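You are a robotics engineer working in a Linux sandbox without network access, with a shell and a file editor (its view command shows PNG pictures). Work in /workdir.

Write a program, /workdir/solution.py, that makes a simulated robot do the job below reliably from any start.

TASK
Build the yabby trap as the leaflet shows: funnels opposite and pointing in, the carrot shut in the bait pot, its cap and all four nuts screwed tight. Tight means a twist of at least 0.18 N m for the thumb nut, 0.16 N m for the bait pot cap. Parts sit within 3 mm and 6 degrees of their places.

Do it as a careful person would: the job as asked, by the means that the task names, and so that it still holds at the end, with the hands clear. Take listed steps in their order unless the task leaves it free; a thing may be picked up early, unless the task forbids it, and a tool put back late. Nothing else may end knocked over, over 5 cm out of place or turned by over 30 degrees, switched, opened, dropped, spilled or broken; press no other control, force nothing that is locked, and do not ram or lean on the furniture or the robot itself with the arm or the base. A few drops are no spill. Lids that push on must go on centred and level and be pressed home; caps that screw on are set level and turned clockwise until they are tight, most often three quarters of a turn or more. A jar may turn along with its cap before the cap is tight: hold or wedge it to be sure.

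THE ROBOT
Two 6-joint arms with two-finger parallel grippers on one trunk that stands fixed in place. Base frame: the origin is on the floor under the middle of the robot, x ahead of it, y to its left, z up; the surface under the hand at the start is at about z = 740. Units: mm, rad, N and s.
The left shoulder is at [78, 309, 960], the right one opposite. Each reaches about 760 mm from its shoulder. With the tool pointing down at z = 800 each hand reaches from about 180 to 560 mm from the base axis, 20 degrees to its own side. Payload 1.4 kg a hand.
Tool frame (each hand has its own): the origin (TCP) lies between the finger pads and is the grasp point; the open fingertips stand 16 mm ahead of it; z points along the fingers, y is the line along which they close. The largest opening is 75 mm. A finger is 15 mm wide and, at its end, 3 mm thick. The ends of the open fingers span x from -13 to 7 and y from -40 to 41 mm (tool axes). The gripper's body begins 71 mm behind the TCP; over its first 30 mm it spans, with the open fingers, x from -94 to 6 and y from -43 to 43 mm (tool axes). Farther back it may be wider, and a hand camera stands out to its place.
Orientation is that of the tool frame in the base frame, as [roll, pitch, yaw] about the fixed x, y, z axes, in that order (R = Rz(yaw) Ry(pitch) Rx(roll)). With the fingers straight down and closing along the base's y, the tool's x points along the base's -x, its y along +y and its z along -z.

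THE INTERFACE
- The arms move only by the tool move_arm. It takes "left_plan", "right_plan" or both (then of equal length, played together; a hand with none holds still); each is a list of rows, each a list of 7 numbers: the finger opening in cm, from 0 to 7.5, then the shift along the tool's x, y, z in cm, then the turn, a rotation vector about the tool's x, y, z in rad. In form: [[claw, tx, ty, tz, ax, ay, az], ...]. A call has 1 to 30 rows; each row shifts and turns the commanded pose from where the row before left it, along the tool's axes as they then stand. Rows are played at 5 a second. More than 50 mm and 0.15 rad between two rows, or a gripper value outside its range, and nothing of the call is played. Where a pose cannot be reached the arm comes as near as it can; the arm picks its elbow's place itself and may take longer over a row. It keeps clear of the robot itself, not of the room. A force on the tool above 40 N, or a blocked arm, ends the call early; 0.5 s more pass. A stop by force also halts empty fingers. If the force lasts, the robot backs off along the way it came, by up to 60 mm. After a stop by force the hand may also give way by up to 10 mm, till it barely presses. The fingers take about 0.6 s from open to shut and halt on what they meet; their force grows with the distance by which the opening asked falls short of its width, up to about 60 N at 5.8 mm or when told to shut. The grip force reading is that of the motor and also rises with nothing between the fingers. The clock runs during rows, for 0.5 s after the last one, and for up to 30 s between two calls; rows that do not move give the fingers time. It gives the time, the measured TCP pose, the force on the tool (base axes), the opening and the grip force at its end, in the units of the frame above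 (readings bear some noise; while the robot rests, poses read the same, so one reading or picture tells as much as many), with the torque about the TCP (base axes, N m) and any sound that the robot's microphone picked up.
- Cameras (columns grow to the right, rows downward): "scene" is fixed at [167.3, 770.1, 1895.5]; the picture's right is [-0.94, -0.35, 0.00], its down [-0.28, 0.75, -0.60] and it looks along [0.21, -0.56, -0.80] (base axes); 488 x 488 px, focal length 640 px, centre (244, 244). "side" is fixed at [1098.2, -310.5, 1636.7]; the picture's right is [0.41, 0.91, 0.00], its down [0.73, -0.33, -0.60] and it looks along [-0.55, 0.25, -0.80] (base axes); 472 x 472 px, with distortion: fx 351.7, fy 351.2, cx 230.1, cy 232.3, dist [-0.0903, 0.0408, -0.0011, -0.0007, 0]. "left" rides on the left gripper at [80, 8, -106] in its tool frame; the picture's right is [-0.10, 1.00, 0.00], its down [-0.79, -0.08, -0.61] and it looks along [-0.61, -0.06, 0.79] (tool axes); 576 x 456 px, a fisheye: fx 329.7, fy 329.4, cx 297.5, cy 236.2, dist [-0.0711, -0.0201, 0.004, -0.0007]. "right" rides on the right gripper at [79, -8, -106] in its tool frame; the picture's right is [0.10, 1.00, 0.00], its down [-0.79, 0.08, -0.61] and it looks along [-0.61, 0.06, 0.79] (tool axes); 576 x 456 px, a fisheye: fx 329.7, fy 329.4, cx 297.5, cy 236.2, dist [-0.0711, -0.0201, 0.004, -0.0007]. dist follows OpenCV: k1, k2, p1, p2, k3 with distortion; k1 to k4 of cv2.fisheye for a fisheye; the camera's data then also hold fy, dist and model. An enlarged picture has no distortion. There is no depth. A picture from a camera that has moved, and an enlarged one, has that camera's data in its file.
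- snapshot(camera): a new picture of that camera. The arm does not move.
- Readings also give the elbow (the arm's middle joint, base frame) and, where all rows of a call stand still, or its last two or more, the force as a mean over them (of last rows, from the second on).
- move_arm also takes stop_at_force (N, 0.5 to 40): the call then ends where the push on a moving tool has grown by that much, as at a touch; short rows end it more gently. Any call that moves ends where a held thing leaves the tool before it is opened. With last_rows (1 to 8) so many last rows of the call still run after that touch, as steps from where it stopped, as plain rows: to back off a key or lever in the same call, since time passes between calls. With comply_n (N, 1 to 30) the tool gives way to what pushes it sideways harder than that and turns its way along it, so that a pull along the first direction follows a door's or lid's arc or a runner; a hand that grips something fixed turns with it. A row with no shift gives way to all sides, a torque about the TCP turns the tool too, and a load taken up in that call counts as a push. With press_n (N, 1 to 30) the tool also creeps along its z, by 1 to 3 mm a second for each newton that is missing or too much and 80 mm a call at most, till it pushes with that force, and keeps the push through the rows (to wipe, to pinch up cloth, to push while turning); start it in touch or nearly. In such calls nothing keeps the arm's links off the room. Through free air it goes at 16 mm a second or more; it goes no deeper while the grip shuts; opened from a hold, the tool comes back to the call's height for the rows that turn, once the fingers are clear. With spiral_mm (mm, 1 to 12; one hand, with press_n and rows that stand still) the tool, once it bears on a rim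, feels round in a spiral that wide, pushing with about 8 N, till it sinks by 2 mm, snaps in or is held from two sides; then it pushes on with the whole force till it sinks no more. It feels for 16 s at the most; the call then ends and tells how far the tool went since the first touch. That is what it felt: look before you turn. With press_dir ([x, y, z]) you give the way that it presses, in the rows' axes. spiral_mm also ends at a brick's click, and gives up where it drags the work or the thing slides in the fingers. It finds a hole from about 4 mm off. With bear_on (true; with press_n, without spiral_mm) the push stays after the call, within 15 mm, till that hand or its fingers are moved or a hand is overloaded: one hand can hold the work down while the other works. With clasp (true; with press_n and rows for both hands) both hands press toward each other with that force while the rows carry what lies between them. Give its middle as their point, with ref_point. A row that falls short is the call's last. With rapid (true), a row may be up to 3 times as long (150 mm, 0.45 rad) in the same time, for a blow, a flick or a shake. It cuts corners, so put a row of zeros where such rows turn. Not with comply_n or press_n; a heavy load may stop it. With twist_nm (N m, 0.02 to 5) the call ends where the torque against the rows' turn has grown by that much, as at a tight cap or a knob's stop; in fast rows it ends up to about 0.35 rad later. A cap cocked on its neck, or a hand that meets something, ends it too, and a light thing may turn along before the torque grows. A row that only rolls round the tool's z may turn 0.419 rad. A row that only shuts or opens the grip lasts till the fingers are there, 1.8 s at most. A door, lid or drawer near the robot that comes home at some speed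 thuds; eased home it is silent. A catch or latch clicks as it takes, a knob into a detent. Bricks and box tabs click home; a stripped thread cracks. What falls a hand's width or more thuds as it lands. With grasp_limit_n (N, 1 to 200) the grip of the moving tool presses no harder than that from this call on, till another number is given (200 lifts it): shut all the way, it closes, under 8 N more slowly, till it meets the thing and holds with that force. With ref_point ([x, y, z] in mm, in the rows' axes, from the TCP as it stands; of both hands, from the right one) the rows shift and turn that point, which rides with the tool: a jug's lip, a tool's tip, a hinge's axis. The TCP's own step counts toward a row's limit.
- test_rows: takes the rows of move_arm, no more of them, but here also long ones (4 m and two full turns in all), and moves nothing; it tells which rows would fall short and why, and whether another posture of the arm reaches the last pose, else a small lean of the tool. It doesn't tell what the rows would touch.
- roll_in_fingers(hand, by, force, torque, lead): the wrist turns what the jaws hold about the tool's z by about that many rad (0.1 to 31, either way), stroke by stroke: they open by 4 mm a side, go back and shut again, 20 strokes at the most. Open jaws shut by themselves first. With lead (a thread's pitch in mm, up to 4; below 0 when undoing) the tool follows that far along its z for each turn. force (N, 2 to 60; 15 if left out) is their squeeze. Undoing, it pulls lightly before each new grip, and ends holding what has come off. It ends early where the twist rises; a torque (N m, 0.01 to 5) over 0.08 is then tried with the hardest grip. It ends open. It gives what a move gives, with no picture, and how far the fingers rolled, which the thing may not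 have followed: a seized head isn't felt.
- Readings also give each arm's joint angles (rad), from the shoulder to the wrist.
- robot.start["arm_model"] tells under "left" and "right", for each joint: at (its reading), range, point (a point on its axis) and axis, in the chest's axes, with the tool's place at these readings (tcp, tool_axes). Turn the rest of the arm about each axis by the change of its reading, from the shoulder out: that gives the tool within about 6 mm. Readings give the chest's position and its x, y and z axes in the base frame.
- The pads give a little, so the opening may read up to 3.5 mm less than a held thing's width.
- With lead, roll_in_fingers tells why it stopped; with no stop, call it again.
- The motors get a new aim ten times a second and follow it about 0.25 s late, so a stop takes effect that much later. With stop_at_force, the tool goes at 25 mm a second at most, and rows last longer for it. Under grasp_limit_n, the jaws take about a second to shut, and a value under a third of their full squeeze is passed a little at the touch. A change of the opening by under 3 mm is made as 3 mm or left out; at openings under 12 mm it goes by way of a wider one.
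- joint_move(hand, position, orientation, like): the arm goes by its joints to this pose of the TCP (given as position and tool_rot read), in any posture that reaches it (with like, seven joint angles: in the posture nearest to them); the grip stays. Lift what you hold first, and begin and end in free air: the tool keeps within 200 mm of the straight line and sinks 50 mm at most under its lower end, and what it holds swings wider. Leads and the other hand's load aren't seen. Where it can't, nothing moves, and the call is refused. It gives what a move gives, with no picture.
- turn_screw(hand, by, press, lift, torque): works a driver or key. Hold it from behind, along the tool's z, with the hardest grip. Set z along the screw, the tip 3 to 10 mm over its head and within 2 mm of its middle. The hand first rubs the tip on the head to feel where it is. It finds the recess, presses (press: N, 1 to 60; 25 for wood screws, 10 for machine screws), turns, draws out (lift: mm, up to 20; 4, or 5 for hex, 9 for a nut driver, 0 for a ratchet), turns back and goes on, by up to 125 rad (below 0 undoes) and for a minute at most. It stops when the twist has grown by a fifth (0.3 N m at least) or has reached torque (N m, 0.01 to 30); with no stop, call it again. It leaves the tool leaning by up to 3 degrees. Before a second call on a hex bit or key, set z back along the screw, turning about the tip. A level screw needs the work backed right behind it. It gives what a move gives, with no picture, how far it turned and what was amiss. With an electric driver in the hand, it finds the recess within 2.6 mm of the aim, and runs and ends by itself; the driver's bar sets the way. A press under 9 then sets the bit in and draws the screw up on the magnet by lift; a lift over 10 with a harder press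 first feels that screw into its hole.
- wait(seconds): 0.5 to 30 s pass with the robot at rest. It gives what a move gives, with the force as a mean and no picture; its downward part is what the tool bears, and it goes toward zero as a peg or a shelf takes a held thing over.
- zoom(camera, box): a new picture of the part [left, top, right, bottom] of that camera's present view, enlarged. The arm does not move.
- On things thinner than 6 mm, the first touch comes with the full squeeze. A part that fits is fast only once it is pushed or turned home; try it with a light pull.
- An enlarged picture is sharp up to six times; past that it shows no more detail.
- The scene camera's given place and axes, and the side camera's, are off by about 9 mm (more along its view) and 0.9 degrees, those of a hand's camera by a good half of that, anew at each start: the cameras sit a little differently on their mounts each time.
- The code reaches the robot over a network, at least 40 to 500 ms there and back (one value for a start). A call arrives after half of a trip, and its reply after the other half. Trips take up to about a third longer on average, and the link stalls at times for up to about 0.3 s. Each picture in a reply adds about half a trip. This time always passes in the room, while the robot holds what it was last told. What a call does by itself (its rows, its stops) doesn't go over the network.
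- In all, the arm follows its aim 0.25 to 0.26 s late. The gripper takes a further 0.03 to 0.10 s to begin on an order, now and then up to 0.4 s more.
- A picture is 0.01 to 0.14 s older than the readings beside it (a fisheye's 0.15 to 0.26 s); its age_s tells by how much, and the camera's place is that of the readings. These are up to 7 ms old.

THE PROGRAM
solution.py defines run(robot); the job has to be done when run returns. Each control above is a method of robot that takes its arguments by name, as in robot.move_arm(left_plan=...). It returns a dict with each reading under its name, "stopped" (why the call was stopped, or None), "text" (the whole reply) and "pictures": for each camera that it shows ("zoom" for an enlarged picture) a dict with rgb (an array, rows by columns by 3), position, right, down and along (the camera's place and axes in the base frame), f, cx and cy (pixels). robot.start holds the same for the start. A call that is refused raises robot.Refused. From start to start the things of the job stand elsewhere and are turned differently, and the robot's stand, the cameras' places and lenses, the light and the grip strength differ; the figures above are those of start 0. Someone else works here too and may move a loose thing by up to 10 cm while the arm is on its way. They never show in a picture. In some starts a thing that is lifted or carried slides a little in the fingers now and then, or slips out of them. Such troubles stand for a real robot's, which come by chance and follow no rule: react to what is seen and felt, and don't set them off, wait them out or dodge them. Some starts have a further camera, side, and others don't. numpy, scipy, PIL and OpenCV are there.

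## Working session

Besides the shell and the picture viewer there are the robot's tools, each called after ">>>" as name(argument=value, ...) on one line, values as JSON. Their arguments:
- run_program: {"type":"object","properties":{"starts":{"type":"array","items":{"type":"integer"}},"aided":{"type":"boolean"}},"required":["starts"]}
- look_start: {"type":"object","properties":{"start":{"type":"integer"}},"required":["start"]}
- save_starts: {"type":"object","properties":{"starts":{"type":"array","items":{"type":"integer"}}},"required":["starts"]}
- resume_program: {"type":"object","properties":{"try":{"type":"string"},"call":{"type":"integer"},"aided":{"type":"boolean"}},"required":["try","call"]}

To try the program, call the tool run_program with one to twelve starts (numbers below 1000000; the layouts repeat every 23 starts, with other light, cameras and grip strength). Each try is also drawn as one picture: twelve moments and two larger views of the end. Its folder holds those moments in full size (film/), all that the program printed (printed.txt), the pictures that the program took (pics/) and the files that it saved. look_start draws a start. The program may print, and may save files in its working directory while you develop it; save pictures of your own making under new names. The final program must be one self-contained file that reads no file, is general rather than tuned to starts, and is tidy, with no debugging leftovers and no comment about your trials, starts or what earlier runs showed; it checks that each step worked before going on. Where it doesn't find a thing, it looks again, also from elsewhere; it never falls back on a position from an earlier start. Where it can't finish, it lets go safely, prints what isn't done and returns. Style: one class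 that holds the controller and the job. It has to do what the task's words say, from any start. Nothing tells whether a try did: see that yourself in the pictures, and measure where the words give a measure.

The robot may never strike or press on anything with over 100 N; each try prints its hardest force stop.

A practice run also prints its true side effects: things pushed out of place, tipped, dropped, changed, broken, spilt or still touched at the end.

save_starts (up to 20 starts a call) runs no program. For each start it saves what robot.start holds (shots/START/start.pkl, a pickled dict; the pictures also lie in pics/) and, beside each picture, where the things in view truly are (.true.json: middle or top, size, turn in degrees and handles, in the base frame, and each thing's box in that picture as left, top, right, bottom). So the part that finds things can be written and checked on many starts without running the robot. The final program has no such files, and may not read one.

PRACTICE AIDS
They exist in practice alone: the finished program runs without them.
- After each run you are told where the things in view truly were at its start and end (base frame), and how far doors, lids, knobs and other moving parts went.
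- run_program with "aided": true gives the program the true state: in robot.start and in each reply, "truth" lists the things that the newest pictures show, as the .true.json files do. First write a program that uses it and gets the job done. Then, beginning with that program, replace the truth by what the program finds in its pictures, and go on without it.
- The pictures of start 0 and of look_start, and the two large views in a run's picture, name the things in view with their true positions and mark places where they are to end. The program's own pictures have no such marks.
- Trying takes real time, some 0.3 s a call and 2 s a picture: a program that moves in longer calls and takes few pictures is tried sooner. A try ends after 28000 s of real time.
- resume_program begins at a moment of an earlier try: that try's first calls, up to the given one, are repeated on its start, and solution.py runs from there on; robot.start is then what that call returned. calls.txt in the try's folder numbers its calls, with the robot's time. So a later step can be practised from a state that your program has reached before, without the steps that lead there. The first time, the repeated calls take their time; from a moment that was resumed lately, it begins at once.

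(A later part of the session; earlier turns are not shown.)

```bash
cd /workdir; ls; ls src tools runs; wc -l src/*.py tools/*.py; cat src/a_geometry.py
```

```text
pics
runs
shots
solution.py
src
start0
tools
v
runs:
003_start9
004_start0
005_start19
006_start0
007_start19
008_start1
008_start2
008_start5
009_start19

src:
a_geometry.py
b_vision.py
c_core.py
d_handle.py

tools:
__pycache__
bf1.py
build.sh
bun.py
cal0.py
cal1.py
cal2.py
cal3.py
dev.py
edge0.py
env.py
exp.py
f1.py
f2.py
grid.py
kfit.py
kin.py
m1.py
mosaic.py
replay9.py
t1.py
t2.py
trap.py
v1.py
vf.py
   431 src/a_geometry.py
   207 src/b_vision.py
   376 src/c_core.py
   115 src/d_handle.py
    25 tools/bf1.py
    53 tools/bun.py
    52 tools/cal0.py
    40 tools/cal1.py
    26 tools/cal2.py
    26 tools/cal3.py
    75 tools/dev.py
    42 tools/edge0.py
    14 tools/env.py
    66 tools/exp.py
    12 tools/f1.py
    48 tools/f2.py
     8 tools/grid.py
    51 tools/kfit.py
    52 tools/kin.py
    18 tools/m1.py
    13 tools/mosaic.py
    26 tools/replay9.py
    10 tools/t1.py
    11 tools/t2.py
  1129 tools/trap.py
    14 tools/v1.py
     6 tools/vf.py
  2946 total
"""Builds the yabby trap with two soft arms and the cameras on their hands.

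One Kalman filter holds the errors of both arms, the mounts of the cameras and the place of
every part; it is fed by fitting edge models of the parts to pictures.  The base is drawn into
the reach of both arms.  Each part is then picked, measured in the hand, felt into its seat and
checked in a picture.  Lengths are in mm, angles in rad, forces in N.
"""
import itertools
import math
from types import SimpleNamespace

import cv2
import numpy as np
from scipy.sparse.csgraph import dijkstra

PI = math.pi
TABLE = 740.0


# ------------------------------------------------------------------ rigid motions

def spin(axis, angle):
    """Pose(s) turned about the x (0), y (1) or z (2) axis."""
    angle = np.asarray(angle, float)
    pose = np.tile(np.eye(4), angle.shape + (1, 1))
    i, j = (axis + 1) % 3, (axis + 2) % 3
    pose[..., i, i] = pose[..., j, j] = np.cos(angle)
    pose[..., j, i] = np.sin(angle)
    pose[..., i, j] = -np.sin(angle)
    return pose


def shift(x=0.0, y=0.0, z=0.0):
    """Pose(s) shifted along the axes."""
    x, y, z = np.broadcast_arrays(x, y, z)
    pose = np.tile(np.eye(4), x.shape + (1, 1))
    pose[..., 0, 3], pose[..., 1, 3], pose[..., 2, 3] = x, y, z
    return pose


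def inverse(pose):
    return np.linalg.inv(pose)


def motion(vector):
    """The pose of a rotation vector and a shift."""
    pose = shift(*vector[3:])
    pose[:3, :3] = cv2.Rodrigues(np.array(vector[:3], float))[0]
    return pose


def twist(pose):
    """The rotation vector and the shift of a pose."""
    turn = pose[:3, :3]
    axis = np.array([turn[2, 1] - turn[1, 2], turn[0, 2] - turn[2, 0], turn[1, 0] - turn[0, 1]]) / 2
    sine = np.linalg.norm(axis)
    angle = math.atan2(sine, (np.trace(turn) - 1) / 2)
    axis = axis * angle / max(sine, 1e-12) if angle < 3 else cv2.Rodrigues(turn)[0].ravel()
    return np.r_[axis, pose[:3, 3]]


def adjoint(pose):
    """Carries a twist from a body's own axes into those that its pose is given in."""
    turn = pose[:3, :3]
    return np.block([[turn, np.zeros((3, 3))], [np.cross(pose[:3, 3], turn.T).T, turn]])


def carry(pose, points):
    """Points given in a body's axes, in the axes that its pose(s) is given in."""
    return np.asarray(points, float) @ np.swapaxes(pose[..., :3, :3], -1, -2) + pose[..., None, :3, 3]


def heading(pose):
    return math.atan2(pose[1, 0], pose[0, 0])


def wrap(angle, period=2 * PI):
    return (angle + period / 2) % period - period / 2


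def length(vectors):
    return np.sqrt((np.asarray(vectors) ** 2).sum(-1))


def on_table(x, y, yaw=0.0):
    return shift(x, y, TABLE) @ spin(2, yaw)


def between(start, goal, steps):
    """Poses on the straight way to a goal."""
    turn, way = twist(inverse(start) @ goal)[:3], goal[:3, 3] - start[:3, 3]
    return np.array([shift(*(way * part)) @ start @ motion(np.r_[turn * part, 0, 0, 0])
                     for part in np.arange(1, steps + 1) / steps])


# ------------------------------------------------------------------ the arms

SIDE = {"left": 1, "right": -1}
OTHER = {"left": "right", "right": "left"}
DOWN = spin(1, PI)
UPPER_ARM, FOREARM, FOREARM_BEND = 264.0, math.hypot(245, 60), math.atan2(60, 245)
FLANGE_TO_TOOL = np.array([44.0, 0.0, 166.3])
LOWEST = np.array([-2.583, -1.536, FOREARM_BEND + 0.15, -1.536, 0.035, -2.059])
HIGHEST = np.array([3.019, 2.059, 3.054, 1.536, 3.107, 2.059])
STIFFNESS = np.array([80.0, 80.0, 80.0, 10.0, 10.0, 10.0]) * 1000
FRICTION_LAG = np.array([5.0, 10.5, 5.0, 5.0, 6.0, 5.5]) / 1000
LEVERS = np.array([450, 450, 350, 220, 170, 110])
PLAY = 0.0011
# Typical values and spreads of a joint's offset, play, flex by torque, and backlash by way and by load.
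JOINT_ERRORS = np.array([[0] * 6, [0] * 6, [0, 0.7, 1, 6, 3, 0], [-2.3, -0.5, -0.3, 0, -0.7, -0.4],
                         [0, 0, 0, 1, 0.7, 0]]) / 1000
JOINT_SPREADS = np.array([[16] * 6, [PLAY * 1000] * 6, [0.01, 0.7, 1, 4, 4, 0.01], [1.2] + [0.5] * 5,
                          [0.01, 0.01, 0.01, 1, 1, 0.01]]) / 1000
LINK_WEIGHTS = ((1, (0, 0, 130), 15.0), (2, (-50, 0, 120), 10.0), (3, (0, 0, 40), 4.5),
                (4, (0, 0, 20), 4.0), (5, (0, 0, 70), 7.5))


def links(hand, joints):
    """Poses of the six links and of the tool."""
    side, q = SIDE[hand], np.moveaxis(np.asarray(joints, float), -1, 0)
    steps = (shift(60, 300 * side, 960) @ spin(2, -side * q[0]), shift(20) @ spin(1, q[1]),
             shift(z=UPPER_ARM) @ spin(1, q[2]), shift(-60, 0, 245) @ spin(1, q[3]),
             shift(z=74) @ spin(0, side * (PI / 2 - q[4])), spin(2, -side * q[5]), shift(*FLANGE_TO_TOOL))
    return list(itertools.accumulate(steps, np.matmul))


def solve(hand, tool):
    """Joint angles for tool pose(s), and how far they stay inside their limits."""
    side, turn = SIDE[hand], tool[..., :3, :3]
    wrist = tool[..., :3, 3] - turn @ FLANGE_TO_TOOL - [60, 300 * side, 960]
    bearing = np.arctan2(wrist[..., 1], wrist[..., 0])
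    local = spin(2, -bearing)[..., :3, :3] @ turn
    pitch = wrap(np.arctan2(local[..., 0, 2], local[..., 2, 2]) - 2.5) + 2.5
    lean = -np.arcsin(np.clip(local[..., 1, 2], -1, 1))
    rest = (spin(0, -lean) @ spin(1, -pitch))[..., :3, :3] @ local
    roll = np.arctan2(rest[..., 1, 0], rest[..., 0, 0])
    out = length(wrist[..., :2]) - 20 - 74 * np.sin(pitch)
    up = wrist[..., 2] - 74 * np.cos(pitch)
    cosine = (out ** 2 + up ** 2 - UPPER_ARM ** 2 - FOREARM ** 2) / (2 * UPPER_ARM * FOREARM)
    bend = np.arccos(np.clip(cosine, -1, 1))
    shoulder = np.arctan2(out, up) - np.arctan2(FOREARM * np.sin(bend), UPPER_ARM + FOREARM * np.cos(bend))
    elbow = bend + FOREARM_BEND
    joints = np.stack([-side * bearing, shoulder, elbow, pitch - shoulder - elbow,
                       PI / 2 - side * lean, -side * roll], -1)
    return joints, np.minimum(joints - LOWEST, HIGHEST - joints).min(-1)


def joint_twists(hand, frames):
    """Column by column, the twist that each joint gives to the tool, in the room's axes."""
    side = SIDE[hand]
    axes = np.stack([sign * frame[..., :3, k] for frame, k, sign in
                     zip(frames, (2, 1, 1, 1, 0, 2), (-side, 1, 1, 1, -side, -side))], -1)
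    points = np.stack([frame[..., :3, 3] for frame in frames[:6]], -1)
    return np.concatenate([axes, np.cross(points, axes, axis=-2)], -2)


def point_rates(twists, point):
    """How a point moves with each of the twists (3 rows)."""
    return np.cross(twists[..., :3, :], point[..., None], axis=-2) + twists[..., 3:, :]


def own_weight(hand, frames):
    """The torque of the arm's weight on each joint, in N m."""
    twists, torque = joint_twists(hand, frames), 0.0
    for link, centre, weight in LINK_WEIGHTS:
        rising = point_rates(twists, carry(frames[link], [centre])[..., 0, :])[..., 2, :]
        torque = torque - weight * rising * (np.arange(6) <= link)
    return torque / 1000


def chain(start, end, radius, spacing=None):
    """Balls (x, y, z, radius) along a line."""
    count = int(length(np.subtract(end, start)) / (spacing or radius)) + 2
    return np.c_[np.linspace(start, end, count), np.full(count, radius)]


FINGER_Z = np.array([14.9, 5.0, -12.0, -25.0, -40.0, -52.0, -62.0])
FINGER_THICKNESS = np.array([1.75, 3.44, 6.34, 11.63, 17.79, 22.43, 22.71])


def finger_balls():
    """Balls that fill the finger on the tool's +y side when the hand is shut."""
    rows = []
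    for z, radius, back in ((12.5, 2.2, -8), (8, 2.5, -13), (3, 2.9, -18), (-3, 3.3, -24), (-10, 4, -31),
                            (-18, 5.5, -40), (-28, 8, -53), (-40, 11, -76), (-54, 13, -104)):
        rows.append(chain((8 - radius, radius - 0.6, z), (back + radius, radius - 0.6, z), radius, 2.4 * radius))
    return np.vstack(rows)


FINGER = finger_balls()
PALM = np.vstack([chain((x, -38, -86), (x, 38, -86), 17, 26) for x in (-10, -33, -56, -79)]
                 + [chain((-44, 0, -115), (-44, 0, -190), 34)])
CAMERA = np.vstack([chain((x, 0, z), (x, 16, z), 8, 17) for x, z in ((88, -108), (95, -117), (86, -124))]
                   + [chain((76, 8, -120), (-10, 0, -133), 8, 16)])
ARM = ((1, chain((0, 0, 60), (0, 0, 264), 48)), (2, chain((-45, 0, 0), (-60, 0, 245), 46)),
       (3, np.array([[-45.0, 0, 74, 42], [0, 0, 74, 40]])))


def hand_balls(hand, gap):
    """Balls that fill a hand, in the tool's axes; the camera's come last."""
    finger = FINGER + [0, gap / 2, 0, 0]
    return np.vstack([finger, finger * [1, -1, 1, 1], PALM, CAMERA * [1, SIDE[hand], 1, 1]])


def rough_hand_balls(hand, gap):
    """A few large balls that hold a hand."""
    return np.array([[0, 0, 4, gap / 2 + 14], [-15, 0, -25, gap / 2 + 24], [-25, 0, -72, gap / 2 + 38],
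                     [-75, 0, -72, gap / 2 + 38], [-44, 0, -140, 42], [-44, 0, -190, 40],
                     [88, 8 * SIDE[hand], -116, 22], [50, 0, -125, 20], [15, 0, -130, 20]])


def carry_balls(pose, balls):
    centres = carry(pose, balls[:, :3])
    return np.concatenate([centres, np.broadcast_to(balls[:, 3:], centres.shape[:-1] + (1,))], -1)


def arm_balls(hand, joints, tool_balls):
    frames = links(hand, joints)
    return np.concatenate([carry_balls(frames[link], balls) for link, balls in ARM + ((6, tool_balls),)], -2)


# ------------------------------------------------------------------ shapes of the parts

SLABS = np.array([[1, 0, 0], [0, 1, 0], [0, 0, 1], [0.7071, 0.7071, 0], [0.7071, -0.7071, 0]])
ROD_SPAN, ROD_TOP, POST_HEIGHT, WALL_LENGTH, WALL_HEIGHT = 112.0, 142.0, 112.0, 210.0, 105.0
POT_TOP, SOCKET_FLOOR, RIM_THICKNESS, GRIP_HEIGHT = 46.2, 12.0, 6.0, 40.0
QUARTERS = spin(2, np.arange(4) * PI / 2)
CORNERS = QUARTERS @ shift(ROD_SPAN, ROD_SPAN)


def block(low, high, pose=np.eye(4)):
    """A solid: its pose, and its half widths across the five SLABS."""
    half = np.subtract(high, low) / 2
    return pose @ shift(*np.add(low, half)), np.r_[half, [(half[0] + half[1]) * 0.7071] * 2]


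def drum(radius, bottom, top, pose=np.eye(4)):
    return pose @ shift(z=(bottom + top) / 2), np.array([radius, radius, (top - bottom) / 2, radius, radius])


def circle(radius, count=24):
    angles = np.arange(count) * 2 * PI / count
    return np.c_[np.cos(angles), np.sin(angles)] * radius * (1 + (PI / count) ** 2 / 3)


def rectangle(half_x, half_y=None):
    return np.array([[1, 1], [-1, 1], [-1, -1], [1, -1]]) * [half_x, half_y or half_x]


def prism(outline, bottom, top, pose=np.eye(4), creases="", parts="tbv"):
    """Edges of a prism whose outline has the material on its left.

    An edge is five rows: its two ends, the normals of its two faces, and whether it also shows
    between two lit faces.  The letters name the top, the bottom and the upright edges.
    """
    edges, count = [], len(outline)
    along = np.roll(outline, -1, 0) - outline
    normals = np.c_[along[:, 1], -along[:, 0], np.zeros(count)] / length(along)[:, None]
    for i in range(count):
        here, there = outline[i], outline[(i + 1) % count]
        for part, start, end, face in (("t", (*here, top), (*there, top), (0, 0, 1)),
                                       ("b", (*here, bottom), (*there, bottom), (0, 0, -1)),
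                                       ("v", (*here, bottom), (*here, top), normals[i - 1])):
            hollow = part == "v" and np.cross(normals[i - 1], normals[i])[2] < 0
            if part in parts and not hollow:
                edges.append([*carry(pose, [start, end]), pose[:3, :3] @ normals[i], pose[:3, :3] @ face,
                              [part in creases] * 3])
    return edges


def shape(edges, solids, colour=None, weight=0.0):
    """The model of a part: edges to see it by, solids to keep clear of, and balls to carry it as."""
    balls = []
    for pose, half in solids:
        radius = min(max(half[:3].min(), 7.0), 14.0)
        axes = [np.linspace(-span, span, int(span / radius + 1.9)) for span in np.maximum(half[:3] - radius, 0)]
        centres = carry(pose, list(itertools.product(*axes)))
        balls.append(np.c_[centres, np.full(len(centres), radius)])
    return SimpleNamespace(edges=np.array(edges, float), solids=solids, colour=colour, weight=weight,
                           balls=np.vstack(balls) if balls else np.zeros((0, 4)))


def base_shape():
    edges = (prism(rectangle(127), 0, 16, creases="t") + prism(rectangle(100)[::-1], 6, 16, creases="t", parts="t")
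             + prism(circle(21.6), 22, POT_TOP, parts="tv")
             + prism(circle(17.6)[::-1], 6, POT_TOP, creases="t", parts="t"))
    solids = [drum(21.6, 0, POT_TOP), block((-100, -100, 0), (100, 100, 6))]
    for quarter, corner in zip(QUARTERS, CORNERS):
        edges += prism(circle(3, 12), 22, ROD_TOP - 1, corner, parts="v")
        edges += prism(circle(2, 8), 0, ROD_TOP, corner, creases="t", parts="t")
        solids += [block((100, -127, 0), (127, 127, 16), quarter), drum(3, 16, ROD_TOP, corner)]
    return shape(edges, solids)


def post_shape():
    face = [(11, -2.5, 0), (6, -2.5, 0), (6, 2.5, 0), (11, 2.5, 0), (11, 11, 0)]
    outline = carry(QUARTERS, face).reshape(-1, 3)[:, :2]
    edges = (prism(outline, 0, POST_HEIGHT, creases="tb")
             + prism(rectangle(3.5)[::-1], 0, POST_HEIGHT, creases="tb", parts="tb"))
    return shape(edges, [block((-11, -11, 0), (11, 11, POST_HEIGHT))], weight=1.0)


def wall_shape(funnel):
    solids = [block((-WALL_LENGTH / 2, -2, 0), (WALL_LENGTH / 2, 2, WALL_HEIGHT))]
    if funnel:
        solids.append(drum(35, 0, 20, shift(z=WALL_HEIGHT / 2) @ spin(0, -PI / 2)))
    return shape(prism(rectangle(WALL_LENGTH / 2, 1.75), 0, WALL_HEIGHT), solids, "green", 0.5)


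def rim_shape():
    along_x = shift(z=GRIP_HEIGHT) @ spin(1, PI / 2)
    edges = prism(rectangle(125), 0, RIM_THICKNESS) + prism(rectangle(99)[::-1], 0, RIM_THICKNESS)
    solids = [drum(9, -30, 30, along_x), drum(2.5, -112, 112, along_x)]
    for quarter in QUARTERS:
        solids.append(block((99, -125, 0), (125, 125, RIM_THICKNESS), quarter))
    solids += [drum(2.5, RIM_THICKNESS, GRIP_HEIGHT, shift(x)) for x in (-112, 112)]
    return shape(edges, solids, "black", 2.0)


def lathe(profile, pose=np.eye(4), count=36):
    """Outline edges of a convex body turned from (radius, height) pairs that rise."""
    profile = np.array([(0, profile[0][1]), *profile, (0, profile[-1][1])], float)
    slope = np.diff(profile, axis=0)
    normals = np.c_[slope[:, 1], np.zeros(len(slope)), -slope[:, 0]] / length(slope)[:, None]
    corners = np.c_[profile[:, 0] * (1 + (PI / count) ** 2 / 3), np.zeros(len(profile)), profile[:, 1]]
    edges, none = [], np.zeros(3)
    for k in range(count):
        before, here, middle, there = pose @ spin(2, (k + np.array([-0.5, 0, 0.5, 1])) * 2 * PI / count)
        points, faces = carry(here, corners), normals @ middle[:3, :3].T
        for i in range(1, len(profile) - 1):
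            edges.append([points[i], carry(there, corners)[i], faces[i - 1], faces[i], none])
            if i < len(profile) - 2:
                edges.append([points[i], points[i + 1], before[:3, :3] @ normals[i], faces[i], none])
    return edges


def round_shape(profile, colour, weight):
    radius, height = np.max(profile, 0)
    return shape(lathe(profile), [drum(radius, 0, height)], colour, weight)


def fingers_shape(gap):
    """The outlines of the two fingers as the hand's own camera sees them."""
    edges = []
    for side in (-1, 1):
        outer = np.c_[7.87 + (16 - FINGER_Z) * 0.011, gap / 2 + FINGER_THICKNESS, FINGER_Z]
        inner = np.array([[-50, gap / 2 + 1.94, -33.2], [-5.36, gap / 2 - 0.81, 14.9], [7.87, gap / 2 - 0.81, 14.9]])
        for line, outward in ((outer, side), (inner, -side)):
            line = line * [1, side, 1]
            edges += [[start, end, (-1, outward * 0.01, 1), (1, 0, -1), (1, 1, 1)] for start, end in zip(line, line[1:])]
    return shape(edges, [])


SHAPES = {"base": base_shape(), "post": post_shape(), "mesh wall": wall_shape(False),
          "funnel wall": wall_shape(True), "rim": rim_shape(), "nut": round_shape(((12.8, 0), (12.8, 11)), "brass", 0.4),
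          "cap": round_shape(((25.7, 0), (25.7, 22.8), (24.2, 24.3)), "orange", 0.2),
          "carrot": round_shape(((13.4, 0), (14.8, 10), (14.6, 48), (13.6, 49)), "orange", 0.3),
          "fingers": fingers_shape(75)}
PAD = np.array([[1.0, 0.0, 9.0]])
BACK_OFF = 60.0


def grasps(points, yaws, tilts, best_tilt, leans=(0.0,)):
    """Tool poses in a part's axes that put the pads on one of the points (x, z, cost), and their costs."""
    rows = np.array([(*point, yaw, tilt, lean) for point in points for yaw in yaws for tilt in tilts for lean in leans])
    x, z, cost, yaw, tilt, lean = rows.T
    poses = spin(2, yaw) @ shift(x, 0, z) @ spin(0, lean) @ spin(1, -tilt) @ DOWN @ shift(*-PAD[0])
    return poses, cost + 2 * (tilt - best_tilt) ** 2 + 2 * lean ** 2


def hold(grasp_set, width, opening, lift, squeeze=200, leading=((0, 0, 0),)):
    """How a kind of part is held."""
    return SimpleNamespace(grasps=grasp_set, width=width, opening=opening, lift=lift, squeeze=squeeze,
                           leading=np.array(leading, float))


ALL_ROUND = np.arange(24) * PI / 12
TILTS = np.radians([0, 10, 20, 30, 37, 44, 50])
WALL_HOLD = hold(grasps([(x, WALL_HEIGHT - 9, abs(x) / 80) for x in (0, -25, 25, -50)], (0, PI), TILTS[:6], 0.35),
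                 3, 26, 45, leading=[(x * WALL_LENGTH / 2, 0, 0) for x in (-1, 1)])
HOLDS = {"nut": hold(grasps([(0, 9.5, 0)], ALL_ROUND, TILTS, 0), 25, 48, 35),
         "cap": hold(grasps([(0, 17, 0)], ALL_ROUND, TILTS, 0), 51, 75, 35),
         "carrot": hold(grasps([(0, 46, 0)], ALL_ROUND, TILTS, 0), 29, 54, 35, 20),
         "post": hold(grasps([(0, 80, 0), (0, 95, 0.2), (0, 105, 0.5)], ALL_ROUND[::6], np.r_[TILTS, 0.98, 1.08], 0.45),
                      22, 48, 30),
         "mesh wall": WALL_HOLD, "funnel wall": WALL_HOLD,
         "rim": hold(grasps([(x, GRIP_HEIGHT, abs(x) / 60) for x in (0, -18)], (0, PI), TILTS[:6], 0.2,
                            np.radians(np.arange(-50, 51, 10))), 18, 44, 30, leading=CORNERS[:, :3, 3])}
SHELF = (block((-70, -440, 770), (160, 440, 862)), drum(45, 860, 1900))


def room_between(solids, balls, far=45.0):
    """The least room, up to a far limit, between the solids and the balls (last two axes)."""
    flat = balls.reshape(-1, 4)
    room = np.full(len(flat), far)
    for pose, half in solids:
        extent = np.abs(pose[:3, :3]) @ half[:3] + far
        near = np.flatnonzero(flat[:, 2] - flat[:, 3] < pose[2, 3] + extent[2])
        for axis in (1, 0):
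            near = near[np.abs(flat[near, axis] - pose[axis, 3]) - flat[near, 3] < extent[axis]]
        if len(near):
            beyond = np.abs((flat[near, :3] - pose[:3, 3]) @ (pose[:3, :3] @ SLABS.T)) - half
            distance = np.maximum(length(np.maximum(beyond[:, :3], 0)), beyond.max(1))
            room[near] = np.minimum(room[near], distance - flat[near, 3])
    return room.reshape(balls.shape[:-1]).min(-1)


def room_to_balls(others, balls):
    """The least room between two sets of balls; the second may have further leading axes."""
    square = ((balls[..., :3] ** 2).sum(-1)[..., None] - 2 * balls[..., :3] @ others[:, :3].T
              + (others[:, :3] ** 2).sum(-1))
    return (np.sqrt(np.maximum(square, 0)) - others[:, 3] - balls[..., 3:]).min((-1, -2))


def hidden(points, solids, balls):
    """Which points (camera axes) lie behind the solids or the balls."""
    distance = length(points)
    rays = points / distance[:, None]
    depth = rays @ balls[:, :3].T
    aside = length(balls[:, :3]) ** 2 - depth ** 2
    covered = ((aside < balls[:, 3] ** 2) & (depth > 0) & (depth < distance[:, None] + balls[:, 3] / 2)).any(1)
    for pose, half in solids:
        normals = pose[:3, :3] @ SLABS.T
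        inner = half - 0.4
        if half[3] == half[0]:
            inner = inner * [0.92, 0.92, 1, 0.92, 0.92]
        rate, middle = rays @ normals + 1e-9, pose[:3, 3] @ normals
        first, second = (middle - inner) / rate, (middle + inner) / rate
        enter, leave = np.minimum(first, second).max(1), np.maximum(first, second).min(1)
        covered |= (enter < leave) & (leave > 0) & (enter < distance)
    return covered
```

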